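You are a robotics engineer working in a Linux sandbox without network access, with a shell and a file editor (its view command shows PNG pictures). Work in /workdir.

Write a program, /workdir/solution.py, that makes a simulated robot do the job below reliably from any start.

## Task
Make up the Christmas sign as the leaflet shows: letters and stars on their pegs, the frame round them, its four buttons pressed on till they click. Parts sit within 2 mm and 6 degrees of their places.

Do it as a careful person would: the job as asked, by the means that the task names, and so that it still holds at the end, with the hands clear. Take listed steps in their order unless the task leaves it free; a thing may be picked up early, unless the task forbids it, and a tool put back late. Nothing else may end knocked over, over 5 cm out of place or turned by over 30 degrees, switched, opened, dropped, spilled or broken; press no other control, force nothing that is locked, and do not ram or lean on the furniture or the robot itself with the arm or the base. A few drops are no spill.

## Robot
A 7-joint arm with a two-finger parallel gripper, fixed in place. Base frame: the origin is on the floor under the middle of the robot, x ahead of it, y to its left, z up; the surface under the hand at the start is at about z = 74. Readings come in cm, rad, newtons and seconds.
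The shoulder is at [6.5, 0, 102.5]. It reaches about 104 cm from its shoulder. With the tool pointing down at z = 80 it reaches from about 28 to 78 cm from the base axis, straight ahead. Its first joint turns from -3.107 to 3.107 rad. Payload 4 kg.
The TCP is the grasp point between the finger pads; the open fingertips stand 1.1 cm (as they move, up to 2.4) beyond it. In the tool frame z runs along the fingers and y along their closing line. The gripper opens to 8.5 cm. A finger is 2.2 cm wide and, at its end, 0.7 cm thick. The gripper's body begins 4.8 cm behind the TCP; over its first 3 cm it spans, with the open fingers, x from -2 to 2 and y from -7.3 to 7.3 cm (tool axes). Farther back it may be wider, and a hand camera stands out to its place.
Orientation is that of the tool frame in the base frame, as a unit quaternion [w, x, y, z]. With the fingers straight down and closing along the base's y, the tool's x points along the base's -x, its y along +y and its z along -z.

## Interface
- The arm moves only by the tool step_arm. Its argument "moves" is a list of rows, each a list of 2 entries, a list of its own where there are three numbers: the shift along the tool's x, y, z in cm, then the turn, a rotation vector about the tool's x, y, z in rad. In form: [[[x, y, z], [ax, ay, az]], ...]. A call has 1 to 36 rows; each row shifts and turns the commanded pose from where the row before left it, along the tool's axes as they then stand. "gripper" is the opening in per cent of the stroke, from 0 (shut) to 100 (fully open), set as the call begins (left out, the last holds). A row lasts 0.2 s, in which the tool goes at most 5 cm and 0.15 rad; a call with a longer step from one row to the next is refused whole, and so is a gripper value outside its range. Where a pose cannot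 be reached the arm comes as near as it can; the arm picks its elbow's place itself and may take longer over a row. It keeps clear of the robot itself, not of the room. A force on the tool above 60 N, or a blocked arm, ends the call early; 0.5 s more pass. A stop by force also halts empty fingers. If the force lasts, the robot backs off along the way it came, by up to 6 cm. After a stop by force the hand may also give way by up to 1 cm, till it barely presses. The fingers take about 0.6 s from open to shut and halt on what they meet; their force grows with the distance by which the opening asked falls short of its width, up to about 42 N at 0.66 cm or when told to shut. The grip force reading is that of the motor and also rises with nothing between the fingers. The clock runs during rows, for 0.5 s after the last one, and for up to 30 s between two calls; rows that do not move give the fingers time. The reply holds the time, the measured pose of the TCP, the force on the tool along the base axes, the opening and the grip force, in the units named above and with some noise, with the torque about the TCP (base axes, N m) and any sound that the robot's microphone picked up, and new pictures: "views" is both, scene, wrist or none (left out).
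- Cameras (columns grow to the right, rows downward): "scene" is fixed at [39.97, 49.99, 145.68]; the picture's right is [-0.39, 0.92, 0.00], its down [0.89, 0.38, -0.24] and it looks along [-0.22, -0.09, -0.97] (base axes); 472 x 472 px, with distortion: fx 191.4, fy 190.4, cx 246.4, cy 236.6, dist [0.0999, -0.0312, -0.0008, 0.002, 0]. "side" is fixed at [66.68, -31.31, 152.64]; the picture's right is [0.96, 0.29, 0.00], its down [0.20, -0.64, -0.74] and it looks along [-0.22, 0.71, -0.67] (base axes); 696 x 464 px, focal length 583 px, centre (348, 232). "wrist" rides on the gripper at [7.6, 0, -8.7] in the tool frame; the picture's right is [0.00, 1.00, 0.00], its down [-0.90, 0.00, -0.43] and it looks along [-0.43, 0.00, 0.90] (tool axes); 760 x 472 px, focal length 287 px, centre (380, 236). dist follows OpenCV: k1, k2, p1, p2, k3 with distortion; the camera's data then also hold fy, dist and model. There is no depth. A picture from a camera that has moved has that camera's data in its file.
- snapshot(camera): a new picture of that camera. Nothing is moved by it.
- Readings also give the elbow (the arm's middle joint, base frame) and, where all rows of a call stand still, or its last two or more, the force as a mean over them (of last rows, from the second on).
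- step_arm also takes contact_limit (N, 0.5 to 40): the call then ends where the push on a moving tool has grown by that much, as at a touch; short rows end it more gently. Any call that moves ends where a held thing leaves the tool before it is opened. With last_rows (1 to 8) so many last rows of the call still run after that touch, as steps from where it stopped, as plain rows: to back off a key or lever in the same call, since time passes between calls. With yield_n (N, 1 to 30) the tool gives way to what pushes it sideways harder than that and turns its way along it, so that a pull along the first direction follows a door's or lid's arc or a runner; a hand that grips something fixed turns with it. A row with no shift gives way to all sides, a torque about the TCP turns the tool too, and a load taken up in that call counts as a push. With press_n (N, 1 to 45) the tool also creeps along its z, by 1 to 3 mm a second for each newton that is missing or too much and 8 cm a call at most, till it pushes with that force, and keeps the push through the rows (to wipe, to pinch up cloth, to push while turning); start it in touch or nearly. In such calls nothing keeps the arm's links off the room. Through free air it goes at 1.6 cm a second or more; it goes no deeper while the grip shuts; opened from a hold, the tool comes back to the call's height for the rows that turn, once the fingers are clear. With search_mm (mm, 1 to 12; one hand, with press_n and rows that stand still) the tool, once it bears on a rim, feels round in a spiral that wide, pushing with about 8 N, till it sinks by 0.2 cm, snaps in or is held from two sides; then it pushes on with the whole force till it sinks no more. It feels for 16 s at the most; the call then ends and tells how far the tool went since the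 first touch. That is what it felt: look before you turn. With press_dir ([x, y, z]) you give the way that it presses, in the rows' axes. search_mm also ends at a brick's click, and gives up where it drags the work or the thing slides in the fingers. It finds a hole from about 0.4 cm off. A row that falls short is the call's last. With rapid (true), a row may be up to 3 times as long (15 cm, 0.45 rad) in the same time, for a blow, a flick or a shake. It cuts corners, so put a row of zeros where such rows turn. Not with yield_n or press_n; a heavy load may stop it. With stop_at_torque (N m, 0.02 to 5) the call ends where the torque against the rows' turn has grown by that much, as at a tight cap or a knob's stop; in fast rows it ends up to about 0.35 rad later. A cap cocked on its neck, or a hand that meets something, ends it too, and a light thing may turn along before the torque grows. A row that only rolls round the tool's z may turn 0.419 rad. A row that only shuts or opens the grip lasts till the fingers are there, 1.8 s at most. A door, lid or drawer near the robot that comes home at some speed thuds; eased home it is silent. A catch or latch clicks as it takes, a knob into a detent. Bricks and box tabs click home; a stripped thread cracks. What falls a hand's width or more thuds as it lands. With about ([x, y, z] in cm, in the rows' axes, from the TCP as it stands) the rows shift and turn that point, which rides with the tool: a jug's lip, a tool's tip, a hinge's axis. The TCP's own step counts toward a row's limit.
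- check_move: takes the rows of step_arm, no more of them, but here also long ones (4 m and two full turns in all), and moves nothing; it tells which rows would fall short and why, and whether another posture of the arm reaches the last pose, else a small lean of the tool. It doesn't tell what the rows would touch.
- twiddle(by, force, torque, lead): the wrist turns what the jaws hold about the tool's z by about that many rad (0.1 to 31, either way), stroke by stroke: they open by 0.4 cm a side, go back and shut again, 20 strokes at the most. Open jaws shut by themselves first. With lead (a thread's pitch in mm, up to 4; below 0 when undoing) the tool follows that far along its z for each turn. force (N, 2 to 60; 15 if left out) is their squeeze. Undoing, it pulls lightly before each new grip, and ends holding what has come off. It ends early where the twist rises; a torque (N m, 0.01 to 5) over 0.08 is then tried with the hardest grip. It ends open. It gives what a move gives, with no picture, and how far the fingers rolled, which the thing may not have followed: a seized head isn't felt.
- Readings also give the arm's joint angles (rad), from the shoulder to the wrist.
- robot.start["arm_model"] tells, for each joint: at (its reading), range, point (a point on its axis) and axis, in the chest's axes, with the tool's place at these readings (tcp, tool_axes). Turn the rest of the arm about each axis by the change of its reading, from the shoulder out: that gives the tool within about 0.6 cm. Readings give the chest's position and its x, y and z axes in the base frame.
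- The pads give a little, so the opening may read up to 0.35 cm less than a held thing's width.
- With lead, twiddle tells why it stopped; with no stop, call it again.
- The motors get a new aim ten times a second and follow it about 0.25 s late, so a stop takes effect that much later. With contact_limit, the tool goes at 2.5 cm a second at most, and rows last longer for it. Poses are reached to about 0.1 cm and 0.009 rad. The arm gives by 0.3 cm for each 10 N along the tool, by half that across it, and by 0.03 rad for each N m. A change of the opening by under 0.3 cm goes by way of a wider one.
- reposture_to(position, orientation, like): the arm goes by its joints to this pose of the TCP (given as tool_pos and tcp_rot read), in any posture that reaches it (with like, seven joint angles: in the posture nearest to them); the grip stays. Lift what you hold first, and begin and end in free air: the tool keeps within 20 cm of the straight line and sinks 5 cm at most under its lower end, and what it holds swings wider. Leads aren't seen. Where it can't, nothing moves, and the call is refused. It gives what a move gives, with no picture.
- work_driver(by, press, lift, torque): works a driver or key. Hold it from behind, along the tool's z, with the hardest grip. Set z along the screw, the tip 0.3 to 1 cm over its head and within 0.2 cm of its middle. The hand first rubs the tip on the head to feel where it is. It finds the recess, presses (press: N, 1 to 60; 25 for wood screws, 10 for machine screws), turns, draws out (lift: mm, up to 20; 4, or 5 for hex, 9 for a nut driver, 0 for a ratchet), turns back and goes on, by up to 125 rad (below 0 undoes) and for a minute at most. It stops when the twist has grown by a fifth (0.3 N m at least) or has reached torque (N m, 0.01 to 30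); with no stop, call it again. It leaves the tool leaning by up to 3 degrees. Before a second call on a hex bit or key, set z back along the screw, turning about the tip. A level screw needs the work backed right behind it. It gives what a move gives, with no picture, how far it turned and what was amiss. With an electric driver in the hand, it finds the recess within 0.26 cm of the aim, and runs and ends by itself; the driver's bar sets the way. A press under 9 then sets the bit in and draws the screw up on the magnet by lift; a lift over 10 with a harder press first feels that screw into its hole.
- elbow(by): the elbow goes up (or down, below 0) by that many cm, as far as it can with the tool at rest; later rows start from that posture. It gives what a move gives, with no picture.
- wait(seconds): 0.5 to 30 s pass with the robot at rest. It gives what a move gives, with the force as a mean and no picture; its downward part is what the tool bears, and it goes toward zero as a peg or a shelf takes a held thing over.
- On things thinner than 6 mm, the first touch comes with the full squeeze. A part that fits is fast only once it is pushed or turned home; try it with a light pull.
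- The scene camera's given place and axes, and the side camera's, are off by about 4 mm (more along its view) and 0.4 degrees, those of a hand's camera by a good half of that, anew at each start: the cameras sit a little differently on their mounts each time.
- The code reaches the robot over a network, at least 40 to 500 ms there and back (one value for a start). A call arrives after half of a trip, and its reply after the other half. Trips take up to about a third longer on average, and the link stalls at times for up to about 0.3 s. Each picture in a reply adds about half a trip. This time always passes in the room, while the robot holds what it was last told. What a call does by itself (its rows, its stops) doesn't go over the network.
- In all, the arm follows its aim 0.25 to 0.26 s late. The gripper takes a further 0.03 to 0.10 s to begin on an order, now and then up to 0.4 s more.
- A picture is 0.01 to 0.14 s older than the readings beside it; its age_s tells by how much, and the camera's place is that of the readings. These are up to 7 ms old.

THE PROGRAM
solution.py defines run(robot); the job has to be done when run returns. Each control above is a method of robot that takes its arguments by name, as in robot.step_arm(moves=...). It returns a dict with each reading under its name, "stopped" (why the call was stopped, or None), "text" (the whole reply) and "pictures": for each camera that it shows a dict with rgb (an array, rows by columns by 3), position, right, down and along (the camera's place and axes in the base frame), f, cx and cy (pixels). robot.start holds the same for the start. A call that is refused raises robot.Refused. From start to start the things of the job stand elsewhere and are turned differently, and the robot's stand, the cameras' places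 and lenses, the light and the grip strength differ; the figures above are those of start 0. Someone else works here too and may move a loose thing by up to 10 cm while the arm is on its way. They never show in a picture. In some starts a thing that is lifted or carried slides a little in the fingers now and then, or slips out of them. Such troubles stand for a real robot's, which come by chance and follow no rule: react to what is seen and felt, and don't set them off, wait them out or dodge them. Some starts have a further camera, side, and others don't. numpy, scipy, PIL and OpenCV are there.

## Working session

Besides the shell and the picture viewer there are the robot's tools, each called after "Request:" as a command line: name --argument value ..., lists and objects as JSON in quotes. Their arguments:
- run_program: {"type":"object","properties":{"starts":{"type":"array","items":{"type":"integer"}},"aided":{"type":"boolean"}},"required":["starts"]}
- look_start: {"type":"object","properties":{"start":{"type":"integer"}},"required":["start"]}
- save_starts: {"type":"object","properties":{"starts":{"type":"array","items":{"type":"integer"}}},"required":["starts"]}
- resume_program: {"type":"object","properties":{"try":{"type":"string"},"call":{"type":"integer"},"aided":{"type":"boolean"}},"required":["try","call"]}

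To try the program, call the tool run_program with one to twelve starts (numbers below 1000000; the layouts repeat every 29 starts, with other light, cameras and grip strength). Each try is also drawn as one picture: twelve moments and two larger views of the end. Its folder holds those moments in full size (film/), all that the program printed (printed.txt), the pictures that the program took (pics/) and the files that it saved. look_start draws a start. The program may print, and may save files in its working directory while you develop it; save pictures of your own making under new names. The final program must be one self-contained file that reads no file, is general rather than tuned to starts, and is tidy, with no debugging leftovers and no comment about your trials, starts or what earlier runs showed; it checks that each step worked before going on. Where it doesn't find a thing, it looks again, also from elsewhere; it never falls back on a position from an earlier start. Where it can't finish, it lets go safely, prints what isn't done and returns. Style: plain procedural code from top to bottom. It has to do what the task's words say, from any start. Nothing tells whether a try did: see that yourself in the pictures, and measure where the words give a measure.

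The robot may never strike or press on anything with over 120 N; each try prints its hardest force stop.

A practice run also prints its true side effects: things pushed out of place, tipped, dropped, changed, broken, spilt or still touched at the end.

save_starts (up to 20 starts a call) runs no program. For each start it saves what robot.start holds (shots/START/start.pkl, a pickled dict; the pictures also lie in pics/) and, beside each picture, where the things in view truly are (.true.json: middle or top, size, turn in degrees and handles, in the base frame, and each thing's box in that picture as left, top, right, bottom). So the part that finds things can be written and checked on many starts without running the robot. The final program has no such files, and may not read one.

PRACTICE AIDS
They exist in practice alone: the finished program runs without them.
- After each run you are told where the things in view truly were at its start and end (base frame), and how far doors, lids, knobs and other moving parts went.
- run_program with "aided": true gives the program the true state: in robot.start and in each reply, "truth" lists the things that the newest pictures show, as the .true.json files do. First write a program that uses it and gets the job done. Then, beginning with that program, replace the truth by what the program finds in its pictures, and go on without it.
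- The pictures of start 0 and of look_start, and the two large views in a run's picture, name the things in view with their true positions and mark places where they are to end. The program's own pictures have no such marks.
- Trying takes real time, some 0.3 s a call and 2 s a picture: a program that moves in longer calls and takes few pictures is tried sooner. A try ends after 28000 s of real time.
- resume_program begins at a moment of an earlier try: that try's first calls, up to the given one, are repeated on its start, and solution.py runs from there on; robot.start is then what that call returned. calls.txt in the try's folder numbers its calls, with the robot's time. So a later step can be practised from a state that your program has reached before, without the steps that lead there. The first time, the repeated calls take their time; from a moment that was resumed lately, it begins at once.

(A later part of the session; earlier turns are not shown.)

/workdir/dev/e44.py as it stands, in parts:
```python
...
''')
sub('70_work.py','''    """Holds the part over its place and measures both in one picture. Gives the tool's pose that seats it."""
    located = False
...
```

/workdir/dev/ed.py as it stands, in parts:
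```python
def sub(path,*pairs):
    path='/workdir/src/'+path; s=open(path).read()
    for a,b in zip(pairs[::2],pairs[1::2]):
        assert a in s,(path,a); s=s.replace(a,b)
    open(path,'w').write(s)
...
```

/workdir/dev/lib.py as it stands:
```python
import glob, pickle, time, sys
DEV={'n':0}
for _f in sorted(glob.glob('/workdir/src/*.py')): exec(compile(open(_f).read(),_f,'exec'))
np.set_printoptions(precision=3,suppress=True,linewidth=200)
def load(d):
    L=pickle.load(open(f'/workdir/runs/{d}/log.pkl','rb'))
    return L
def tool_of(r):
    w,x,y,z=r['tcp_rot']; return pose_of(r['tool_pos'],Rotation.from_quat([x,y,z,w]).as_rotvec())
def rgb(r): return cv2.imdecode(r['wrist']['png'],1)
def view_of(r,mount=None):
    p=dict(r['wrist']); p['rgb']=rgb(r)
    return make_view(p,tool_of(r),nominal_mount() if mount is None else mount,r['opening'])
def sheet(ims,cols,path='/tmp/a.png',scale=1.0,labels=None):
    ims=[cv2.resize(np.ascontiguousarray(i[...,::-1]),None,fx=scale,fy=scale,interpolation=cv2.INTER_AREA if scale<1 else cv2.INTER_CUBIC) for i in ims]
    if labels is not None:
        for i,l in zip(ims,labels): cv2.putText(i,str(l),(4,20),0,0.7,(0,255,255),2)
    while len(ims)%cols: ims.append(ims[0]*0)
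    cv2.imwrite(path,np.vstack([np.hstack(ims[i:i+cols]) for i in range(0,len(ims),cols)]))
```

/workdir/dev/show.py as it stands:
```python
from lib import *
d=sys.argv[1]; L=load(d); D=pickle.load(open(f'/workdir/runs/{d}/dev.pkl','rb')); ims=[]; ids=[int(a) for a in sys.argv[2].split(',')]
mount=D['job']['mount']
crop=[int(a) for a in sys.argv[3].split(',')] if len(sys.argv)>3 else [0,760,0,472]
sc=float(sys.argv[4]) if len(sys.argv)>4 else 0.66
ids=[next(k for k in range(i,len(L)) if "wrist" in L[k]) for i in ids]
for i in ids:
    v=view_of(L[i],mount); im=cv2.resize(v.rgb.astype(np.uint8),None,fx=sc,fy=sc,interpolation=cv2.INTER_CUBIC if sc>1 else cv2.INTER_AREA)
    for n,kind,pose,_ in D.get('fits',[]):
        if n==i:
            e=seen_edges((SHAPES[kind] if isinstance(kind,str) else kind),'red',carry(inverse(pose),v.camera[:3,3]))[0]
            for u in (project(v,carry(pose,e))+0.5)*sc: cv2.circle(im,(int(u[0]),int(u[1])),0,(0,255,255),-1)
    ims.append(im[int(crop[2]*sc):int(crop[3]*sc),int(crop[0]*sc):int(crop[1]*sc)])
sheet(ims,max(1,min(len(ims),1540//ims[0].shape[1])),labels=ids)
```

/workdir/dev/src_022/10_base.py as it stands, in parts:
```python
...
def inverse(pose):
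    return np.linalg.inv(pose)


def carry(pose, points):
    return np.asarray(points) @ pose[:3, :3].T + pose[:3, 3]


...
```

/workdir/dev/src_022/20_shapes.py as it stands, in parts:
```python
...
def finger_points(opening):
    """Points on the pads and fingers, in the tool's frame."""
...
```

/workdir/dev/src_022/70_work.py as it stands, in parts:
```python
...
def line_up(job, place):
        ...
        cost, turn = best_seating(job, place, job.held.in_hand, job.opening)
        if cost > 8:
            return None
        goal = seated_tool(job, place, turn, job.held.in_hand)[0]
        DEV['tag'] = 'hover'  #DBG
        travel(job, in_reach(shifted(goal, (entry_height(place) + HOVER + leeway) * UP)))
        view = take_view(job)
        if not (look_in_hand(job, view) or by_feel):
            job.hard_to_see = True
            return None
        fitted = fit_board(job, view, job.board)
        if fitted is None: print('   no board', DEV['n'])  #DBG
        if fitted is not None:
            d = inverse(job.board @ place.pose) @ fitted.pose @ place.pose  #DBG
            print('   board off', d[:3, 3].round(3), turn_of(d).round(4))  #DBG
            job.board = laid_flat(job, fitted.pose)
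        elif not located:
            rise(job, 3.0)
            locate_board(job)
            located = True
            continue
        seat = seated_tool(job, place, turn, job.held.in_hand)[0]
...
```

Request:
run_program --starts '[71,100,101,78,70,33,35,37,38,40]'

```text
start 71: the program ran to its end; ended at 680 s after 260 calls; force stops 0; side effects: none; picture: runs/022_start71/film.png
truly, at the start (base frame, cm): gingham peg board middle [56.2, 44.6, 75.9], turned -43.0 degrees; thick red h middle [66.8, 21.0, 74.6], turned -40.0 degrees; thick red o middle [36.4, 65.3, 74.6], turned -84.0 degrees; thick green h middle [30.2, 59.7, 74.6], turned -64.0 degrees; thick green o middle [60.5, 15.4, 74.6], turned -44.0 degrees; thick white h middle [39.0, 74.2, 74.6], turned -37.0 degrees; thick white o middle [74.6, 26.9, 74.6], turned 28.0 degrees; thick star middle [32.5, 76.9, 74.6], turned -50.0 degrees; thick star middle [83.3, 38.9, 74.6], turned -14.0 degrees; long frame strip middle [42.4, 30.4, 74.6], turned -45.0 degrees; short frame strip middle [37.1, 52.6, 74.6], turned 58.0 degrees; long frame strip middle [47.5, 34.0, 74.6], turned -46.0 degrees; short frame strip middle [68.5, 31.4, 74.6], turned 40.0 degrees; corner button middle [20.0, 53.1, 74.7], turned -156.0 degrees; corner button middle [41.4, 26.3, 74.7], turned 52.0 degrees; corner button middle [27.6, 40.0, 74.7], turned 31.0 degrees
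truly, at the end (base frame, cm): gingham peg board middle [56.2, 44.5, 75.9], turned -43.0 degrees; thick red h middle [52.5, 53.0, 76.4], turned 137.0 degrees; thick red o middle [56.1, 49.5, 76.4], turned 137.0 degrees; thick green h middle [61.2, 44.8, 76.4], turned 136.0 degrees; thick green o middle [64.8, 41.3, 76.4], turned 137.0 degrees; thick white h middle [51.9, 43.7, 76.4], turned -43.0 degrees; thick white o middle [55.5, 40.2, 76.4], turned -43.0 degrees; thick star middle [47.6, 47.8, 76.4], turned -116.0 degrees; thick star middle [60.2, 35.8, 76.4], turned -116.0 degrees; long frame strip middle [50.2, 38.3, 76.4], turned 137.0 degrees; short frame strip middle [46.7, 53.5, 76.4], turned 47.0 degrees; long frame strip middle [62.1, 50.8, 76.4], turned -43.0 degrees; short frame strip middle [65.7, 35.6, 76.4], turned 47.0 degrees; corner button middle [59.8, 29.3, 77.8], turned -167.0 degrees; corner button middle [40.8, 47.3, 77.8], turned 42.0 degrees; corner button middle [52.6, 59.8, 77.8], turned -112.0 degrees
The sign is made up.
real 1316 cpu 65

start 100: the program ran to its end; ended at 698 s after 280 calls; force stops 0; side effects: none; picture: runs/022_start100/film.png
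truly, at the start (base frame, cm): gingham peg board middle [56.2, 44.6, 75.9], turned -43.0 degrees; thick red h middle [66.8, 21.0, 74.6], turned -40.0 degrees; thick red o middle [36.4, 65.3, 74.6], turned -84.0 degrees; thick green h middle [30.2, 59.7, 74.6], turned -64.0 degrees; thick green o middle [60.5, 15.4, 74.6], turned -44.0 degrees; thick white h middle [39.0, 74.2, 74.6], turned -37.0 degrees; thick white o middle [74.6, 26.9, 74.6], turned 28.0 degrees; thick star middle [32.5, 76.9, 74.6], turned -50.0 degrees; thick star middle [83.3, 38.9, 74.6], turned -14.0 degrees; long frame strip middle [42.4, 30.4, 74.6], turned -45.0 degrees; short frame strip middle [37.1, 52.6, 74.6], turned 58.0 degrees; long frame strip middle [47.5, 34.0, 74.6], turned -46.0 degrees; short frame strip middle [68.5, 31.4, 74.6], turned 40.0 degrees; corner button middle [20.0, 53.1, 74.7], turned -156.0 degrees; corner button middle [41.4, 26.3, 74.7], turned 52.0 degrees; corner button middle [27.6, 40.0, 74.7], turned 31.0 degrees
truly, at the end (base frame, cm): gingham peg board middle [56.3, 44.5, 75.9], turned -43.0 degrees; thick red h middle [52.6, 52.9, 76.4], turned -43.0 degrees; thick red o middle [56.3, 49.5, 76.4], turned 137.0 degrees; thick green h middle [61.3, 44.7, 76.4], turned 137.0 degrees; thick green o middle [65.0, 41.3, 76.4], turned 137.0 degrees; thick white h middle [52.0, 43.6, 76.4], turned -43.0 degrees; thick white o middle [55.7, 40.2, 76.4], turned -43.0 degrees; thick star middle [47.8, 47.8, 76.4], turned -115.0 degrees; thick star middle [60.4, 35.8, 76.4], turned -116.0 degrees; long frame strip middle [50.4, 38.3, 76.4], turned -43.0 degrees; short frame strip middle [46.8, 53.5, 76.4], turned 47.0 degrees; long frame strip middle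 [62.3, 50.8, 76.4], turned -43.0 degrees; short frame strip middle [65.9, 35.6, 76.4], turned 47.0 degrees; corner button middle [60.0, 29.3, 77.8], turned -168.0 degrees; corner button middle [40.9, 47.2, 77.8], turned 36.0 degrees; corner button middle [52.7, 59.7, 77.8], turned -96.0 degrees
The sign is made up.
real 1353 cpu 71

start 101: the program ran to its end; ended at 727 s after 274 calls; force stops 0; side effects: none; picture: runs/022_start101/film.png
truly, at the start (base frame, cm): gingham peg board middle [56.5, 35.9, 75.9], turned -43.0 degrees; thick red h middle [67.4, 13.9, 74.6], turned -146.0 degrees; thick red o middle [22.3, 41.3, 74.6], turned -64.0 degrees; thick green h middle [29.1, 50.9, 74.6], turned -170.0 degrees; thick green o middle [62.6, 8.8, 74.6], turned -35.0 degrees; thick white h middle [47.8, 56.0, 74.6], turned -144.0 degrees; thick white o middle [75.7, 22.9, 74.6], turned -55.0 degrees; thick star middle [39.3, 60.4, 74.6], turned 73.0 degrees; thick star middle [83.6, 25.9, 74.6], turned 170.0 degrees; long frame strip middle [43.8, 22.7, 74.6], turned -42.0 degrees; short frame strip middle [36.3, 47.9, 74.6], turned 46.0 degrees; long frame strip middle [45.8, 26.7, 74.6], turned -45.0 degrees; short frame strip middle [69.1, 24.3, 74.6], turned 45.0 degrees; corner button middle [51.7, 69.8, 74.7], turned 177.0 degrees; corner button middle [45.3, 14.7, 74.7], turned -30.0 degrees; corner button middle [44.2, 50.7, 74.7], turned 96.0 degrees
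truly, at the end (base frame, cm): gingham peg board middle [59.7, 39.8, 75.9], turned -43.0 degrees; thick red h middle [56.0, 48.2, 76.4], turned 137.0 degrees; thick red o middle [59.6, 44.8, 76.4], turned 137.0 degrees; thick green h middle [64.7, 40.0, 76.4], turned -43.0 degrees; thick green o middle [68.4, 36.6, 76.4], turned 137.0 degrees; thick white h middle [55.5, 38.9, 76.4], turned 137.0 degrees; thick white o middle [59.1, 35.4, 76.4], turned -43.0 degrees; thick star middle [50.8, 43.3, 76.4], turned 29.0 degrees; thick star middle [63.8, 31.4, 76.4], turned -43.0 degrees; long frame strip middle [53.9, 33.5, 76.4], turned -43.0 degrees; short frame strip middle [50.2, 48.7, 76.4], turned 47.0 degrees; long frame strip middle [65.6, 46.1, 76.4], turned 137.0 degrees; short frame strip middle [69.3, 30.9, 76.4], turned 47.0 degrees; corner button middle [63.5, 24.6, 77.8], turned 12.0 degrees; corner button middle [75.2, 37.2, 77.8], turned 117.0 degrees; corner button middle [56.0, 55.0, 77.8], turned -52.0 degrees
The sign is made up.
real 1380 cpu 77

start 78: the program ran to its end; ended at 668 s after 252 calls; force stops 0; side effects: none; picture: runs/022_start78/film.png
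truly, at the start (base frame, cm): gingham peg board middle [53.6, 31.8, 75.9], turned 134.0 degrees; thick red h middle [61.5, 7.8, 74.6], turned -38.0 degrees; thick red o middle [25.5, 45.7, 74.6], turned 120.0 degrees; thick green h middle [35.8, 46.2, 74.6], turned -55.0 degrees; thick green o middle [53.8, 3.9, 74.6], turned 102.0 degrees; thick white h middle [46.4, 19.4, 74.6], turned 121.0 degrees; thick white o middle [67.3, 14.8, 74.6], turned -130.0 degrees; thick star middle [42.1, 53.4, 74.6], turned 45.0 degrees; thick star middle [74.4, 19.4, 74.6], turned -76.0 degrees; long frame strip middle [34.5, 16.0, 74.6], turned -40.0 degrees; short frame strip middle [36.7, 39.4, 74.6], turned 47.0 degrees; long frame strip middle [38.7, 19.7, 74.6], turned -45.0 degrees; short frame strip middle [62.0, 17.2, 74.6], turned 45.0 degrees; corner button middle [26.3, 38.6, 74.7], turned -31.0 degrees; corner button middle [37.6, 25.9, 74.7], turned -93.0 degrees; corner button middle [23.6, 29.7, 74.7], turned 74.0 degrees
truly, at the end (base frame, cm): gingham peg board middle [53.6, 31.8, 75.9], turned 135.0 degrees; thick red h middle [57.0, 23.2, 76.4], turned -45.0 degrees; thick red o middle [53.5, 26.8, 76.4], turned -45.0 degrees; thick green h middle [48.6, 31.8, 76.4], turned 134.0 degrees; thick green o middle [45.1, 35.3, 76.4], turned 135.0 degrees; thick white h middle [57.9, 32.6, 76.4], turned 135.0 degrees; thick white o middle [54.4, 36.1, 76.4], turned 135.0 degrees; thick star middle [50.1, 40.8, 76.4], turned -10.0 degrees; thick star middle [62.5, 28.2, 76.4], turned -81.0 degrees; long frame strip middle [59.7, 37.9, 76.4], turned -45.0 degrees; short frame strip middle [62.8, 22.5, 76.4], turned 45.0 degrees; long frame strip middle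 [47.5, 25.8, 76.4], turned -45.0 degrees; short frame strip middle [44.4, 41.1, 76.4], turned 45.0 degrees; corner button middle [68.9, 28.5, 77.8], turned 74.0 degrees; corner button middle [38.3, 35.1, 77.8], turned -108.0 degrees; corner button middle [50.5, 47.2, 77.8], turned -47.0 degrees
The sign is made up.
real 1252 cpu 57

start 70: the program ran to its end; ended at 584 s after 238 calls; force stops 0; side effects: none; picture: runs/022_start70/film.png
truly, at the start (base frame, cm): gingham peg board middle [39.0, 40.8, 75.9], turned -45.0 degrees; thick red h middle [43.8, 10.2, 74.6], turned 121.0 degrees; thick red o middle [7.2, 53.0, 74.6], turned -87.0 degrees; thick green h middle [24.6, 78.2, 74.6], turned -40.0 degrees; thick green o middle [60.5, 20.4, 74.6], turned 37.0 degrees; thick white h middle [30.1, 61.7, 74.6], turned 119.0 degrees; thick white o middle [73.3, 45.6, 74.6], turned 142.0 degrees; thick star middle [18.6, 70.4, 74.6], turned 123.0 degrees; thick star middle [55.3, 15.3, 74.6], turned -58.0 degrees; long frame strip middle [18.9, 33.4, 74.6], turned -46.0 degrees; short frame strip middle [20.1, 51.8, 74.6], turned 32.0 degrees; long frame strip middle [30.2, 29.2, 74.6], turned -45.0 degrees; short frame strip middle [54.7, 27.6, 74.6], turned 58.0 degrees; corner button middle [32.3, 19.9, 74.7], turned -13.0 degrees; corner button middle [36.1, 16.0, 74.7], turned -144.0 degrees; corner button middle [13.8, 63.6, 74.7], turned -17.0 degrees
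truly, at the end (base frame, cm): gingham peg board middle [38.8, 40.8, 75.9], turned -45.0 degrees; thick red h middle [35.4, 49.3, 76.4], turned -46.0 degrees; thick red o middle [38.9, 45.8, 76.4], turned -45.0 degrees; thick green h middle [43.9, 40.8, 76.4], turned -45.0 degrees; thick green o middle [47.4, 37.3, 76.4], turned 135.0 degrees; thick white h middle [34.6, 40.0, 76.4], turned 135.0 degrees; thick white o middle [38.1, 36.5, 76.4], turned 135.0 degrees; thick star middle [29.9, 44.4, 76.4], turned 99.0 degrees; thick star middle [42.6, 32.2, 76.4], turned -45.0 degrees; long frame strip middle [32.7, 34.7, 76.4], turned 135.0 degrees; short frame strip middle [29.6, 50.1, 76.4], turned 45.0 degrees; long frame strip middle [45.0, 46.9, 76.4], turned 135.0 degrees; short frame strip middle [48.1, 31.5, 76.4], turned 45.0 degrees; corner button middle [23.5, 44.0, 77.8], turned -27.0 degrees; corner button middle [42.0, 25.4, 77.8], turned -112.0 degrees; corner button middle [35.7, 56.1, 77.8], turned -162.0 degrees
The sign is made up.
real 1166 cpu 60

start 33: the program ran to its end; ended at 598 s after 248 calls; force stops 0; side effects: none; picture: runs/022_start33/film.png
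truly, at the start (base frame, cm): gingham peg board middle [46.0, 42.5, 75.9], turned -47.0 degrees; thick red h middle [59.8, 14.0, 74.6], turned -137.0 degrees; thick red o middle [14.7, 54.3, 74.6], turned -145.0 degrees; thick green h middle [23.4, 67.4, 74.6], turned -82.0 degrees; thick green o middle [50.4, 12.8, 74.6], turned -33.0 degrees; thick white h middle [24.8, 56.9, 74.6], turned 154.0 degrees; thick white o middle [63.9, 27.7, 74.6], turned -27.0 degrees; thick star middle [33.4, 72.4, 74.6], turned 120.0 degrees; thick star middle [78.1, 38.5, 74.6], turned 15.0 degrees; long frame strip middle [31.3, 27.9, 74.6], turned -45.0 degrees; short frame strip middle [33.3, 54.0, 74.6], turned 44.0 degrees; long frame strip middle [38.8, 29.4, 74.6], turned -50.0 degrees; short frame strip middle [74.0, 28.0, 74.6], turned -46.0 degrees; corner button middle [17.5, 41.4, 74.7], turned 125.0 degrees; corner button middle [35.8, 17.9, 74.7], turned -63.0 degrees; corner button middle [24.1, 42.5, 74.7], turned -123.0 degrees
truly, at the end (base frame, cm): gingham peg board middle [46.1, 42.6, 75.9], turned -48.0 degrees; thick red h middle [43.0, 51.3, 76.4], turned -48.0 degrees; thick red o middle [46.4, 47.6, 76.4], turned -48.0 degrees; thick green h middle [51.1, 42.4, 76.4], turned -48.0 degrees; thick green o middle [54.5, 38.7, 76.4], turned 132.0 degrees; thick white h middle [41.8, 42.0, 76.4], turned 133.0 degrees; thick white o middle [45.1, 38.3, 76.4], turned 132.0 degrees; thick star middle [37.4, 46.6, 76.4], turned 96.0 degrees; thick star middle [49.2, 34.0, 76.4], turned 24.0 degrees; long frame strip middle [39.7, 36.8, 76.4], turned 132.0 degrees; short frame strip middle [37.3, 52.2, 76.4], turned 42.0 degrees; long frame strip middle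 [52.5, 48.4, 76.4], turned 132.0 degrees; short frame strip middle [54.9, 32.9, 76.4], turned 42.0 degrees; corner button middle [30.9, 46.5, 77.8], turned 66.0 degrees; corner button middle [48.6, 27.1, 77.8], turned -32.0 degrees; corner button middle [43.6, 58.1, 77.8], turned 110.0 degrees
The sign is made up.
real 1200 cpu 60

start 35: the program ran to its end; ended at 591 s after 244 calls; force stops 0; side effects: none; picture: runs/022_start35/film.png
truly, at the start (base frame, cm): gingham peg board middle [49.1, 37.0, 75.9], turned -49.0 degrees; thick red h middle [63.5, 14.6, 74.6], turned 125.0 degrees; thick red o middle [23.7, 41.8, 74.6], turned 135.0 degrees; thick green h middle [48.8, 57.9, 74.6], turned -143.0 degrees; thick green o middle [57.6, 10.4, 74.6], turned -47.0 degrees; thick white h middle [28.4, 55.5, 74.6], turned 145.0 degrees; thick white o middle [69.9, 20.4, 74.6], turned -153.0 degrees; thick star middle [29.9, 67.3, 74.6], turned 38.0 degrees; thick star middle [73.3, 31.3, 74.6], turned -108.0 degrees; long frame strip middle [38.3, 19.9, 74.6], turned -53.0 degrees; short frame strip middle [35.4, 50.8, 74.6], turned 39.0 degrees; long frame strip middle [40.4, 26.8, 74.6], turned -46.0 degrees; short frame strip middle [61.9, 22.5, 74.6], turned 41.0 degrees; corner button middle [19.6, 38.2, 74.7], turned -22.0 degrees; corner button middle [53.6, 2.6, 74.7], turned -3.0 degrees; corner button middle [20.3, 53.4, 74.7], turned 172.0 degrees
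truly, at the end (base frame, cm): gingham peg board middle [49.2, 37.1, 75.9], turned -49.0 degrees; thick red h middle [46.4, 45.9, 76.4], turned -49.0 degrees; thick red o middle [49.7, 42.1, 76.4], turned 130.0 degrees; thick green h middle [54.2, 36.8, 76.4], turned 131.0 degrees; thick green o middle [57.5, 33.1, 76.4], turned 131.0 degrees; thick white h middle [44.9, 36.6, 76.4], turned 130.0 degrees; thick white o middle [48.2, 32.9, 76.4], turned 131.0 degrees; thick star middle [40.8, 41.6, 76.4], turned 23.0 degrees; thick star middle [52.3, 28.4, 76.4], turned -50.0 degrees; long frame strip middle [42.7, 31.5, 76.4], turned -49.0 degrees; short frame strip middle [40.7, 47.1, 76.4], turned 41.0 degrees; long frame strip middle [55.8, 42.7, 76.4], turned -49.0 degrees; short frame strip middle [57.7, 27.2, 76.4], turned 41.0 degrees; corner button middle [34.2, 41.4, 77.8], turned -64.0 degrees; corner button middle [51.3, 21.6, 77.8], turned -17.0 degrees; corner button middle [47.2, 52.6, 77.8], turned 24.0 degrees
The sign is made up.
real 1152 cpu 58

start 37: the program ran to its end; ended at 617 s after 251 calls; force stops 0; side effects: none; picture: runs/022_start37/film.png
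truly, at the start (base frame, cm): gingham peg board middle [42.7, 43.5, 75.9], turned -48.0 degrees; thick red h middle [55.9, 22.5, 74.6], turned -32.0 degrees; thick red o middle [17.3, 52.9, 74.6], turned 88.0 degrees; thick green h middle [26.3, 69.9, 74.6], turned -159.0 degrees; thick green o middle [46.0, 17.3, 74.6], turned 145.0 degrees; thick white h middle [22.5, 59.3, 74.6], turned -141.0 degrees; thick white o middle [66.7, 33.6, 74.6], turned 49.0 degrees; thick star middle [26.9, 80.7, 74.6], turned 28.0 degrees; thick star middle [76.4, 43.7, 74.6], turned -161.0 degrees; long frame strip middle [29.8, 27.3, 74.6], turned -44.0 degrees; short frame strip middle [31.6, 58.0, 74.6], turned 46.0 degrees; long frame strip middle [30.2, 34.3, 74.6], turned 134.0 degrees; short frame strip middle [55.0, 30.0, 74.6], turned 48.0 degrees; corner button middle [11.3, 57.6, 74.7], turned 139.0 degrees; corner button middle [40.8, 14.1, 74.7], turned -13.0 degrees; corner button middle [21.7, 48.4, 74.7], turned -14.0 degrees
truly, at the end (base frame, cm): gingham peg board middle [42.8, 43.5, 75.9], turned -47.0 degrees; thick red h middle [39.6, 52.1, 76.4], turned 133.0 degrees; thick red o middle [43.0, 48.5, 76.4], turned 133.0 degrees; thick green h middle [47.8, 43.4, 76.4], turned -47.0 degrees; thick green o middle [51.2, 39.7, 76.4], turned -47.0 degrees; thick white h middle [38.4, 42.8, 76.4], turned -47.0 degrees; thick white o middle [41.8, 39.2, 76.4], turned 133.0 degrees; thick star middle [34.4, 47.5, 76.4], turned -47.0 degrees; thick star middle [46.3, 34.5, 76.4], turned -119.0 degrees; long frame strip middle [36.5, 37.6, 76.4], turned -47.0 degrees; short frame strip middle [33.9, 53.1, 76.4], turned 43.0 degrees; long frame strip middle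 [49.1, 49.4, 76.4], turned -47.0 degrees; short frame strip middle [51.7, 33.8, 76.4], turned 43.0 degrees; corner button middle [27.6, 47.2, 77.8], turned 59.0 degrees; corner button middle [45.4, 28.0, 77.8], turned 21.0 degrees; corner button middle [40.1, 58.9, 77.8], turned -162.0 degrees
The sign is made up.
real 1222 cpu 57

start 38: the program ran to its end; ended at 712 s after 303 calls; force stops 0; side effects: none; picture: runs/022_start38/film.png
truly, at the start (base frame, cm): gingham peg board middle [55.8, 31.1, 75.9], turned -53.0 degrees; thick red h middle [72.9, 5.2, 74.6], turned -11.0 degrees; thick red o middle [40.1, 59.7, 74.6], turned -128.0 degrees; thick green h middle [48.8, 66.9, 74.6], turned 179.0 degrees; thick green o middle [62.5, 2.6, 74.6], turned -167.0 degrees; thick white h middle [33.8, 44.9, 74.6], turned -59.0 degrees; thick white o middle [78.1, 11.0, 74.6], turned 69.0 degrees; thick star middle [41.9, 51.1, 74.6], turned 64.0 degrees; thick star middle [80.7, 23.4, 74.6], turned 123.0 degrees; long frame strip middle [42.2, 16.9, 74.6], turned -40.0 degrees; short frame strip middle [27.5, 46.8, 74.6], turned -131.0 degrees; long frame strip middle [45.8, 19.7, 74.6], turned -45.0 degrees; short frame strip middle [69.0, 18.9, 74.6], turned 45.0 degrees; corner button middle [29.9, 31.1, 74.7], turned 83.0 degrees; corner button middle [54.3, 4.9, 74.7], turned -30.0 degrees; corner button middle [22.5, 34.1, 74.7], turned -177.0 degrees
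truly, at the end (base frame, cm): gingham peg board middle [55.9, 31.1, 75.9], turned -52.0 degrees; thick red h middle [53.6, 40.1, 76.4], turned 128.0 degrees; thick red o middle [56.7, 36.1, 76.4], turned 128.0 degrees; thick green h middle [60.9, 30.6, 76.4], turned 128.0 degrees; thick green o middle [64.0, 26.6, 76.4], turned -52.0 degrees; thick white h middle [51.5, 30.9, 76.4], turned 127.0 degrees; thick white o middle [54.6, 27.0, 76.4], turned -52.0 degrees; thick star middle [47.7, 36.0, 76.4], turned 19.0 degrees; thick star middle [58.3, 21.9, 76.4], turned 163.0 degrees; long frame strip middle [49.1, 25.9, 76.4], turned -52.0 degrees; short frame strip middle [48.0, 41.6, 76.4], turned -142.0 degrees; long frame strip middle [62.8, 36.4, 76.4], turned 128.0 degrees; short frame strip middle [63.9, 20.8, 76.4], turned 38.0 degrees; corner button middle [54.8, 46.8, 77.8], turned -34.0 degrees; corner button middle [57.1, 15.5, 77.8], turned 27.0 degrees; corner button middle [41.1, 36.3, 77.8], turned 128.0 degrees
The sign is made up.
real 1427 cpu 62

start 40: the program ran to its end; ended at 624 s after 263 calls; force stops 0; side effects: none; picture: runs/022_start40/film.png
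truly, at the start (base frame, cm): gingham peg board middle [55.6, 28.5, 75.9], turned -42.0 degrees; thick red h middle [71.1, 3.4, 74.6], turned 60.0 degrees; thick red o middle [24.8, 39.9, 74.6], turned -68.0 degrees; thick green h middle [54.8, 64.8, 74.6], turned 35.0 degrees; thick green o middle [55.2, -2.6, 74.6], turned -31.0 degrees; thick white h middle [34.8, 50.8, 74.6], turned -7.0 degrees; thick white o middle [74.4, 11.1, 74.6], turned -144.0 degrees; thick star middle [40.2, 61.3, 74.6], turned -83.0 degrees; thick star middle [92.2, 24.0, 74.6], turned 54.0 degrees; long frame strip middle [42.0, 16.1, 74.6], turned -52.0 degrees; short frame strip middle [45.0, 42.4, 74.6], turned 44.0 degrees; long frame strip middle [45.8, 19.7, 74.6], turned -45.0 degrees; short frame strip middle [68.4, 14.3, 74.6], turned 43.0 degrees; corner button middle [34.9, 41.7, 74.7], turned 148.0 degrees; corner button middle [56.7, 6.3, 74.7], turned 0.0 degrees; corner button middle [46.6, 49.7, 74.7], turned 35.0 degrees
truly, at the end (base frame, cm): gingham peg board middle [55.8, 28.1, 75.9], turned -42.0 degrees; thick red h middle [52.0, 36.5, 76.4], turned -42.0 degrees; thick red o middle [55.7, 33.1, 76.4], turned 138.0 degrees; thick green h middle [60.8, 28.4, 76.4], turned -42.0 degrees; thick green o middle [64.5, 25.0, 76.4], turned -42.0 degrees; thick white h middle [51.6, 27.1, 76.4], turned -42.0 degrees; thick white o middle [55.3, 23.7, 76.4], turned 138.0 degrees; thick star middle [47.2, 31.2, 76.4], turned -114.0 degrees; thick star middle [59.6, 19.5, 76.4], turned 102.0 degrees; long frame strip middle [50.0, 21.7, 76.4], turned 138.0 degrees; short frame strip middle [46.2, 36.9, 76.4], turned 48.0 degrees; long frame strip middle [61.6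, 34.5, 76.4], turned -42.0 degrees; short frame strip middle [65.5, 19.3, 76.4], turned 48.0 degrees; corner button middle [40.4, 30.6, 77.8], turned 122.0 degrees; corner button middle [71.3, 25.7, 77.8], turned 123.0 degrees; corner button middle [51.9, 43.3, 77.8], turned -84.0 degrees
The sign is made up.
real 1229 cpu 57
```

```bash
cd /workdir && dev/log.sh 022_start71 022_start100 022_start101 022_start78 022_start70 022_start33 022_start35 022_start37 022_start38 022_start40 | cut -c1-140
```

```text
== 022_start71
red button t 511.5 cost 1.1 0.0 grip [0.2 0.6 3. ] [ 1.18 -0.3   0.  ] [ 0.6  1.2  0.2  0.
red button: the fingers didn't close on the part
   found 204 False [27.62 39.9  74.02] 0.0 1.0
red button t 575.9 cost 1.3 0.0 grip [0.2 0.6 3. ] [ 1.18 -0.3   0.  ] [ 0.8  1.3  0.3  0.
   in hand 222 0.49 [ 0.04  0.03 -0.  ] [-0.    -0.    -0.004] | free 0.49 [ 0.03  0.01 -0.02] [-0.    -0.    -0.004]
red button t 638.6 cost 0.1 0.0 grip [0.  0.  2.8] [ 1.57 -0.    0.  ] [ 1.2  0.9  0.5  1.
   in hand 249 0.48 [-0.    0.01 -0.  ] [0.    0.    0.007] | free 0.47 [-0.   -0.03 -0.07] [0.    0.    0.007]
The sign is made up.
== 022_start100
red H t 80.3 cost 0.7 0.0 grip [1.4 0.  2.4] [ 3.14 -0.    0.  ] [ 1.   0.9 -0.2  0.6  0.2
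   stop 22 stopped in row 9: the held thing left the tool; the commanded pose is now the measured one False [0.3 0.2 0.9]
red H: the part slipped out of the fingers
   found 25 False [62.35 22.91 74.76] 0.29 0.88
red H t 109.5 cost 1.6 1.0 grip [-1.4  0.   2.4] [ 3.14 -0.    0.  ] [-0.4  0.9 -0.9  1.5 
   stop 31 stopped in row 3: the held thing left the tool; the commanded pose is now the measured one False [ 0.2 -0.1 -0.7]
red H: the part slipped out of the fingers
   found 35 False [62.7  23.03 74.74] 0.23 0.9
red O t 166.0 cost 0.3 0.0 grip [0.  0.  2.4] [ 0. -0.  0.] [ 0.9  1.2  0.5  0.5 -0.5  1.5
   in hand 54 0.55 [-0.28 -0.    0.12] [ 0.     0.008 -0.002] | free 0.85 [-0.14 -0.01  0.34] [-0.001  0.013  0.001]
brown long strip t 374.5 cost 3.4 0.0 grip [5.7 0.  2.9] [ 0.  -0.3  0. ] [ 1.4  1.2  0.9 
   verify 153 0.6 [-0.    0.04  0.23] [ 0.013 -0.008 -0.005]
brown short strip t 444.2 cost 0.4 0.0 grip [0.  0.  2.7] [ 0. -0.  0.] [ 0.6  0.9  0.1  1
   far end at last 1.76 [-1.6 -0.3  1.8] 0.03 0.9
red button t 542.4 cost 1.5 0.0 grip [0.6 0.2 3. ] [ 0.39 -0.3   0.  ] [ 0.8  1.3  0.   0.
   put down 227 0.0 [53.5 28.1 77. ] [ 0.77 -0.3  -0.  ]
   found 234 False [53.15 27.74 74.  ] 0.0 1.0
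red button t 594.4 cost 1.5 0.0 grip [-0.5 -0.2  3. ] [0.39 0.24 0.  ] [ 1.4  0.7  0.8  1.
   no board 241
   no board 244
red button t 661.2 cost 0.1 0.0 grip [0.  0.  2.8] [ 1.57 -0.    0.  ] [ 0.8  0.9 -0.4  1.
The sign is made up.
== 022_start101
green H t 164.3 cost 0.6 0.0 grip [1.4 0.  2.4] [ 0. -0.  0.] [ 0.8  1.2  0.6  0.6 -0.5  1
   in hand 52 0.31 [ 0.28 -0.03 -0.02] [ 0.001 -0.     0.012] | free 0.9 [ 0.02 -0.01 -0.85] [ 0.002 -0.185  0.003]
brown short strip t 454.9 cost 0.2 0.0 grip [0.  0.  2.7] [ 0. -0.  0.] [ 0.8  1.1  0.   0
   far end at last 1.56 [ 1.7 -0.6  0.9] 0.02 1.7
red button t 556.9 cost 0.8 0.0 grip [-0.6 -0.3  3. ] [0.39 0.36 0.  ] [ 0.6  1.4 -0.4  0.
   stop 225 stopped in row 16: the held thing left the tool; the commanded pose is now the measured on False [-0.2  0.3 -0.7]
red button: the part slipped out of the fingers
   found 233 1.6 [44.63 63.23 73.94] 0.0 0.98
red button t 646.9 cost 3.2 0.0 grip [0.6 0.  2.9] [ 0.  -0.3  0. ] [ 0.8  0.8 -0.1  1.3  
   put down 251 0.8 [26.7 50.3 76.4] [0.18 0.9  0.  ]
   found 259 False [27.22 50.38 73.94] 0.0 1.0
red button t 687.4 cost 0.1 0.0 grip [0.  0.  2.8] [ 1.18 -0.    0.  ] [ 0.1  1.  -1.1  1.
The sign is made up.
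== 022_start78
brown short strip t 426.9 cost 0.3 0.0 grip [0.8 0.  2.7] [ 0. -0.  0.] [ 0.6  1.1  0.3  0
   in hand 161 0.35 [-0.02  0.03 -0.1 ] [ 0.001 -0.002 -0.   ] | free 0.84 [ 0.02  0.03 -0.47] [ 0.012 -0.003 -0.   ]
brown short strip t 466.8 cost 9.3 9.1 grip [0.  0.  2.7] [ 0. -0.  0.] [ 0.3  0.9 -0.1  1.1  0.1  1.1  0.3]
   drag 173 [ 2.1 -2.1  0. ] [0.  0.  3.6] [ 0.78 -0.    0.  ]
   stop 176 stopped in row 7: the force on the tool changed by as much as was asked; the commanded pos False [ 0.7 -1.  -0.8]
   dragged [-0.2, 1.2, 5.4] [ 2.09 -1.95 -0.02]
brown short strip: it lay too near other things for a grip
   found 181 False [63.95 15.15 74.02] 0.0 1.0
red button t 620.2 cost 0.8 0.0 grip [0.  0.  2.8] [ 0.79 -0.    0.  ] [ 0.3  1.2 -0.6  0.
The sign is made up.
== 022_start70
white O t 190.7 cost 13.4 9.2 grip [0.  0.6 2.7] [-1.57  0.36 -0.  ] [ 0.4  0.9 -0.7  1.4  0.6  1.   1.2]
   drag 62 [3. 0. 0.] [-1.4  0.2  3.8] [0.9 0.4 0. ]
   stop 66 stopped in row 8: the force on the tool changed by as much as was asked; the commanded pos False [0.4 0.1 1.8]
   dragged [-0.9, -0.9, 3.6] [ 3.2   0.04 -0.04]
white O: it lay too near other things for a grip
   found 71 False [76.33 45.44 73.98] 0.0 1.0
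white O t 217.3 cost 10.1 2.3 grip [0.  0.7 2.7] [-1.57  0.6   0.  ] [ 0.6  1.1  0.4  0.3 -0.4  1.8 -0.9]
   way 71 21 0.97 9.09
   way 76 23 1.89 17.63
red button t 551.1 cost 0.3 0.0 grip [0.3 0.1 2.9] [ 0.39 -0.15  0.  ] [ 1.1  0.7 -0.1  1.
The sign is made up.
== 022_start33
red H t 81.2 cost 0.5 0.0 grip [-1.4  0.   2.4] [ 0. -0.  0.] [ 1.1  0.7 -0.2  0.9  0.2  1
   insert True [-0.03  0.01  0.2 ] [ 0.4 -0.2 -0.2] [ 0.   -0.02  0.  ] 5.02
brown long strip t 346.4 cost 1.0 0.0 grip [6.5 0.  2.7] [ 0. -0.  0.] [ 0.8  1.1  0.4  0.
   pregrasp 131 0.35 [0.408 0.001]
brown long strip: the part isn't where it was
   found 134 False [35.7  23.   73.97] 0.0 0.99
red button t 567.9 cost 0.3 0.0 grip [0.  0.  2.8] [ 0.39 -0.    0.  ] [ 1.3  0.7  0.3  1.
The sign is made up.
== 022_start35
green H t 148.9 cost 0.7 0.2 grip [-1.4  0.   2.4] [ 0. -0.  0.] [ 0.7  0.9 -0.2  1.2  0.2
   stop 49 stopped in row 3: the held thing left the tool; the commanded pose is now the measured one False [-0.6 -0.5 -0.3]
green H: the part slipped out of the fingers
   found 52 False [48.98 57.97 73.96] 0.0 0.98
red button t 558.1 cost 1.5 1.2 grip [0.  0.  2.8] [ 1.18 -0.    0.  ] [ 1.3  0.7  0.5  1.
The sign is made up.
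== 022_start37
yellow star t 274.7 cost 0.8 0.0 grip [-0.8 -1.1  2.7] [0.94 0.36 0.  ] [ 0.6  0.8 -0.4  1
   pregrasp 97 0.95 [0.345 0.001]
red button t 581.2 cost 0.3 0.0 grip [0.2 0.2 2.9] [ 0.79 -0.15  0.  ] [ 1.2  0.7  0.1  1.
The sign is made up.
== 022_start38
red O t 132.1 cost 0.3 0.0 grip [0.  0.  2.4] [ 0. -0.  0.] [ 0.6  1.  -0.3  1.1  0.2  1.1
   in hand 44 0.6 [-0.31 -0.01  0.11] [-0.     0.008 -0.004] | free 0.88 [-0.15 -0.    0.33] [ 0.005  0.009 -0.003]
green O t 186.1 cost 0.4 0.0 grip [0.  0.  2.4] [ 0. -0.  0.] [ 1.1  1.1  0.7  1.1 -0.1  1
   in hand 68 0.28 [-0.45 -0.03  0.1 ] [-0.001  0.01   0.005] | free 0.93 [-0.08 -0.    0.6 ] [ 0.001  0.01  -0.003]
   insert True [ 0.02 -0.08  0.36] [-3.6 -2.9  8. ] [-0.15  0.03 -0.04] 4.92
green O: the part didn't go down on its pegs
   insert True [ 0.03 -0.05  0.34] [-1.9 -2.4  5.2] [-0.1  -0.02 -0.02] 4.92
green O: the part didn't go down on its pegs
   insert True [0.01 0.02 0.36] [-2.4 -1.5  6. ] [-0.1   0.01 -0.04] 4.92
green O: the part didn't go down on its pegs
   poke 87 [0.06 0.03 0.25] [-0.6 -0.2  3. ] [-0.05  0.02 -0.02]
   stop 88 stopped in row 4: the force on the tool changed by as much as was asked; the commanded pos False [-0.2 -0.6  0.2]
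   insert False [0.07 0.02 0.91] [-0.2 -0.6  0.2] [-0.02 -0.01  0.03] 4.92
green O: the part didn't go down on its pegs
   stop 93 stopped in row 5: the force on the tool changed by as much as was asked; the commanded pos False [ 0.4 -0.3  0.4]
   insert False [0.09 0.09 0.88] [ 0.4 -0.3  0.4] [ 0.01 -0.01  0.  ] 4.92
green O: the part didn't go down on its pegs
   insert True [0.01 0.07 0.4 ] [-0.  -0.7  5. ] [-0.15  0.1   0.01] 4.92
green O: the part didn't go down on its pegs
   put down 101 0.7 [62.7  2.7 76.1] [ 0.22  0.02 -0.  ]
   found 108 False [62.73  2.7  73.99] 0.0 0.98
white O t 351.0 cost 0.6 0.0 grip [-0.2  0.   2.5] [0.   0.12 0.  ] [ 0.9  0.8  0.5  1.5 -
   in hand 143 0.47 [-0.01 -0.01 -0.01] [-0.     0.001 -0.   ] | free 0.47 [-0.09 -0.01 -0.12] [ 0.     0.022 -0.001]
brown short strip t 545.3 cost 0.3 0.0 grip [0.  0.  2.7] [ 0. -0.  0.] [ 0.7  0.9 -0.2  1
   ledge [ 0.02 -0.03  0.22] [-0.6 -1.4  3.9] 0.41
   far end at last 2.41 [-1.4 -1.7  6.4] 0.01 0.5
   insert True [-0.01 -0.23 -0.05] [-1.4 -1.7  6.4] [ 0.07 -0.07  0.04] 1.78
red button t 675.7 cost 0.1 0.0 grip [0.  0.  2.8] [ 0. -0.  0.] [ 1.   0.7  0.3  1.6 -0.3
The sign is made up.
== 022_start40
yellow star t 266.6 cost 0.0 0.0 grip [0.  0.3 2.5] [-0. -0.  0.] [ 0.4  0.8 -0.2  1.5  0.
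   stop 100 stopped in row 12: the held thing left the tool; the commanded pose is now the measured on False [1.4 0.7 1. ]
yellow star: the part slipped out of the fingers
   found 103 False [42.2  54.05 74.02] 0.0 0.92
brown long strip t 385.6 cost 1.0 0.0 grip [5.8 0.  2.7] [ 0. -0.  0.] [ 0.5  1.2  0.4  0.
   in hand 155 0.63 [ 0.04 -0.06 -0.04] [ 0.001 -0.01   0.008] | free 0.88 [ 0.1  -0.01 -0.69] [ 0.005 -0.098  0.003]
red button t 587.4 cost 0.1 0.0 grip [0.  0.  2.8] [ 0.39 -0.    0.  ] [ 0.8  0.6  0.2  1.
The sign is made up.
```

```bash
cd /workdir && grep -B9 -A6 "didn't close" runs/022_start71/dbg.txt | cut -c1-150; echo; grep -A42 "red button t 542" runs/022_start100/dbg.txt | grep -v settle | cut -c1-150
```

```text
   far end at last 1.49 [-1.3 -2.2  1.7] 0.01 0.6
   insert True [-0.    0.03 -0.  ] [-1.3 -2.2  1.7] [-0.09  0.1   0.09] 1.8
   verify 195 0.86 [ 0.03 -0.01  0.04] [-0.002 -0.005 -0.001]
red button t 511.5 cost 1.1 0.0 grip [0.2 0.6 3. ] [ 1.18 -0.3   0.  ] [ 0.6  1.2  0.2  0.6 -0.2  1.3  0.3]
   pregrasp 196 0.98 [0.049 0.038]
   settle 0.126 0.01
   settle 0.014 0.03
   grip 0.0 1.6 33.7 [1.5 1.3 7.6] [0.814 0.016]
   resync 201 0.65 0.016
red button: the fingers didn't close on the part
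   resync 202 0.79 0.008
   found 204 False [27.62 39.9  74.02] 0.0 1.0
red button t 539.9 cost 1.1 0.0 grip [0.2 0.6 3. ] [ 1.18 -0.3   0.  ] [ 0.6  0.5 -0.3  2.  -0.   0.6  1.1]
   pregrasp 205 0.95 [0.052 0.046]
   settle 0.034 0.03
   grip 1.6 1.6 43.9 [ 0.2 -0.   0.5] [0.054 0.014]

red button t 542.4 cost 1.5 0.0 grip [0.6 0.2 3. ] [ 0.39 -0.3   0.  ] [ 0.8  1.3  0.   0.3 -0.3  1.4 -1.9]
   pregrasp 221 1.0 [0.01  0.011]
   grip 1.6 1.6 41.0 [ 0.1 -0.2 -0. ] [0.06  0.007]
   in hand 227 0.8 [ 0.01 -0.01  0.01] [-0.     0.     0.017] | free 0.66 [0.15 0.04 0.13] [-0.     0.     0.017]
   sunk [ 0.    0.01 -0.  ]
   board fit 42 42 marks 3 3
   board off [ 0.067 -0.02   0.001] [-0.0002 -0.0001 -0.0027]
   put down 227 0.0 [53.5 28.1 77. ] [ 0.77 -0.3  -0.  ]
   way 233 3 0 0.96
   board fit 19 19 marks 1 1
   board fit 140 140 marks 9 9
   found 234 False [53.15 27.74 74.  ] 0.0 1.0
red button t 594.4 cost 1.5 0.0 grip [-0.5 -0.2  3. ] [0.39 0.24 0.  ] [ 1.4  0.7  0.8  1.9 -0.1  0.5 -1. ]
   elbow [1.131, 0.607, 0.325, 1.883, 0.443, 0.532, -1.532] (np.float64(0.16880201300368036), np.float64(0.008191312615331427))
   pregrasp 236 1.0 [0.025 0.075]
   grip 1.55 1.6 41.5 [0.2 0.2 0.1] [0.075 0.008]
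   in hand 241 0.62 [-0.   -0.01 -0.01] [-0.  0.  0.] | free 0.73 [-0.32 -0.14 -0.77] [ 0. -0.  0.]
   sunk [-0.01 -0.02  0.12]
   board fit 4 4 marks 0 0
   no board 241
   board fit 175 175 marks 12 12
   board [56.35 44.48 74.  ] -43.2
   in hand 244 0.6 [ 0.04  0.03 -0.01] [-0.  0. -0.] | free 0.63 [-0.29 -0.12 -0.85] [ 0. -0.  0.]
   sunk [ 0.01  0.01 -0.11]
   board fit 4 4 marks 0 0
   no board 244
   poke 246 [-0.01 -0.01 -0.  ] [0.9 0.2 0.4] [ 0.02 -0.05 -0.02]
   insert True [-0.   -0.01  0.12] [0.9 0.2 1.2] [-0.01 -0.01 -0.04] 1.55
   heard 248 snap
   click 'snap' [ 1.5 -0.7  3.1]
   verify 250 0.9 [0.02 0.05 0.19] [ 0.01  -0.005  0.   ]
red button t 635.7 cost 0.0 0.0 grip [0.  0.  2.8] [ 0.79 -0.    0.  ] [ 0.6  1.2 -0.2  0.4  0.3  1.3 -0.6]
   pregrasp 251 0.98 [0.029 0.005]
   grip 1.55 1.6 41.2 [-0.   0.1  0.5] [0.14  0.009]
   in hand 256 0.7 [ 0.02 -0.01  0.  ] [ 0.    -0.     0.006] | free 0.7 [ 0.03 -0.    0.01] [-0. -0. -0.]
   sunk [ 0.01 -0.02 -0.01]
   board fit 75 75 marks 2 2
   board off [-0.015  0.019 -0.02 ] [0.0002 0.0002 0.0007]
```

```bash
cd /workdir/dev && cat > t31.py <<'E'
from lib import *
L=load(sys.argv[1])
for i in range(int(sys.argv[2]),int(sys.argv[3])):
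    r=L[i]; c=r['call']
    print(i,c[0],{k:(len(v) if k=='moves' else v) for k,v in c[1].items()},np.round(np.sum([m[0] for m in c[1].get('moves',[[[0,0,0]]])],axis=0),2),r['tool_pos'],r['opening'],r['contact_force'],np.round(r['joint angles'],2),str(r['stopped'])[:60])
E
PYTHONPATH=.:$PYTHONPATH python3 t31.py 022_start71 195 204 | cut -c1-260;  PYTHONPATH=.:$PYTHONPATH python3 show.py 022_start71 196,203 0,760,0,472 1.0
```

```text
195 step_arm {'moves': 5, 'views': 'wrist'} [ 0.01  0.   -3.  ] [65.66, 35.59, 81.28] 2.48 [0.4, 0.4, -1.2] [ 0.59  1.16  0.2   0.64 -0.18  1.34  0.34] None
196 step_arm {'moves': 17, 'views': 'wrist', 'gripper': 27.05882352941176} [-19.89 -32.34   3.83] [27.97, 40.61, 80.19] 2.3 [0.5, -0.2, -0.2] [ 1.16  0.84  0.18  1.45 -0.16  1.16  0.02] None
197 step_arm {'moves': 4, 'views': 'none', 'contact_limit': 8} [0.38 0.05 1.35] [27.98, 40.43, 78.8] 2.3 [0.5, 0.1, -0.2] [ 1.15  0.86  0.17  1.46 -0.16  1.12  0.02] None
198 step_arm {'moves': 3, 'views': 'none', 'contact_limit': 8} [ 0.11 -0.06 -0.02] [27.99, 40.57, 78.82] 2.3 [1.1, 0.1, 0.0] [ 1.15  0.87  0.17  1.46 -0.16  1.13  0.02] None
199 step_arm {'moves': 7, 'views': 'none', 'contact_limit': 6} [0.53 0.01 1.75] [28.01, 40.6, 77.11] 2.3 [0.4, -0.4, -0.4] [ 1.15  0.89  0.17  1.46 -0.16  1.09  0.02] None
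200 step_arm {'moves': 3, 'views': 'none', 'gripper': 0.0} [0. 0. 0.] [28.25, 40.86, 77.7] 0.0 [2.2, 1.2, 8.6] [ 1.15  0.88  0.17  1.46 -0.16  1.1   0.02] None
201 step_arm {'moves': 3, 'views': 'none', 'gripper': 27.05882352941176} [0. 0. 0.] [28.24, 40.87, 77.74] 2.29 [-0.9, -0.5, 0.0] [ 1.15  0.88  0.17  1.46 -0.16  1.1   0.02] None
202 step_arm {'moves': 3, 'views': 'none'} [-0.68  0.02 -2.3 ] [27.99, 40.59, 79.45] 2.29 [-0.4, -0.2, 0.6] [ 1.15  0.86  0.17  1.45 -0.16  1.14  0.02] None
203 step_arm {'moves': 15, 'views': 'wrist', 'gripper': 100.0} [-6.4  -2.02 -5.65] [21.92, 39.02, 85.64] 8.49 [0.5, 0.0, -0.6] [ 1.7   0.51  0.54  1.98 -0.14  0.63 -0.94] None
```

View /tmp/a.png

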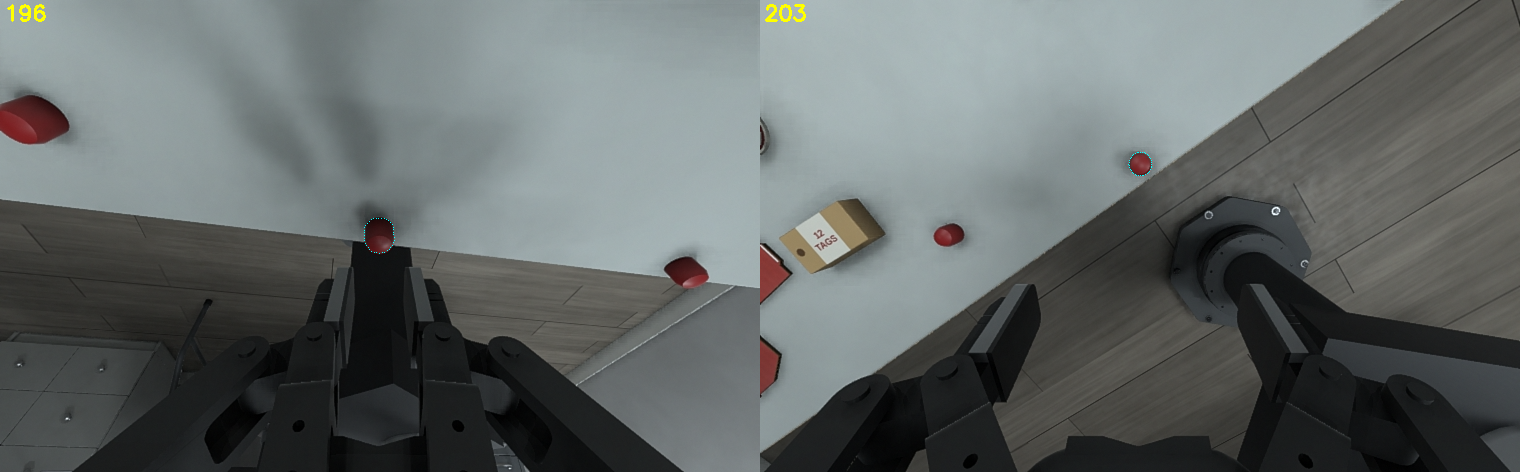

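```bash
cd /workdir/dev && cat > e45.py <<'E'
from ed import *
sub('70_work.py','''            job.hard_to_see = True
            return None
''','''            job.hard_to_see = True
            return None
        if carry(inverse(job.held.in_hand), finger_points(job.opening))[:, 2].min() < -0.15:
            print('   tips stand out')  #DBG
            return None     # the fingertips would meet the board before the part does
''')
E
PYTHONPATH=.:$PYTHONPATH python3 e45.py && cat > t32.py <<'E'
from lib import *
cases=pickle.load(open('/tmp/hand.pkl','rb'))
z=np.array([carry(inverse(c['after']),finger_points(c['r']['opening']))[:,2].min() for c in cases])
print(np.percentile(z,[0,1,5,50,95]).round(2))
for c,a in zip(cases,z):
    if a<0.0: print(c['run'],c['i'],c['kind'],round(a,2),c['touched'])
E
PYTHONPATH=.:$PYTHONPATH python3 t27.py && PYTHONPATH=.:$PYTHONPATH python3 t32.py && cd .. && ./build.sh
```

```text
617 {'H': 89, 'O': 98, 'star': 61, 'long strip': 114, 'short strip': 106, 'button': 149, 'board': 0}
[-0.38 -0.29  0.12  0.3   0.49]
014_start23 113 O -0.16 False
014_start23 120 O -0.19 True
014_start26 92 O -0.17 False
019_start42 283 button -0.04 False
021_start59 71 O -0.3 False
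021_start59 231 button -0.01 False
021_start59 238 button -0.07 True
021_start59 247 button -0.08 True
021_start59 249 button -0.07 True
021_start59 253 button -0.07 True
021_start59 258 button -0.07 True
021_start59 263 button -0.29 True
021_start71 214 button -0.05 False
022_start100 54 O -0.09 False
022_start38 44 O -0.07 False
022_start38 68 O -0.36 False
022_start38 75 O -0.36 True
022_start38 80 O -0.36 True
022_start38 85 O -0.37 True
022_start38 90 O -0.38 True
022_start38 95 O -0.38 True
1946 solution.py
```

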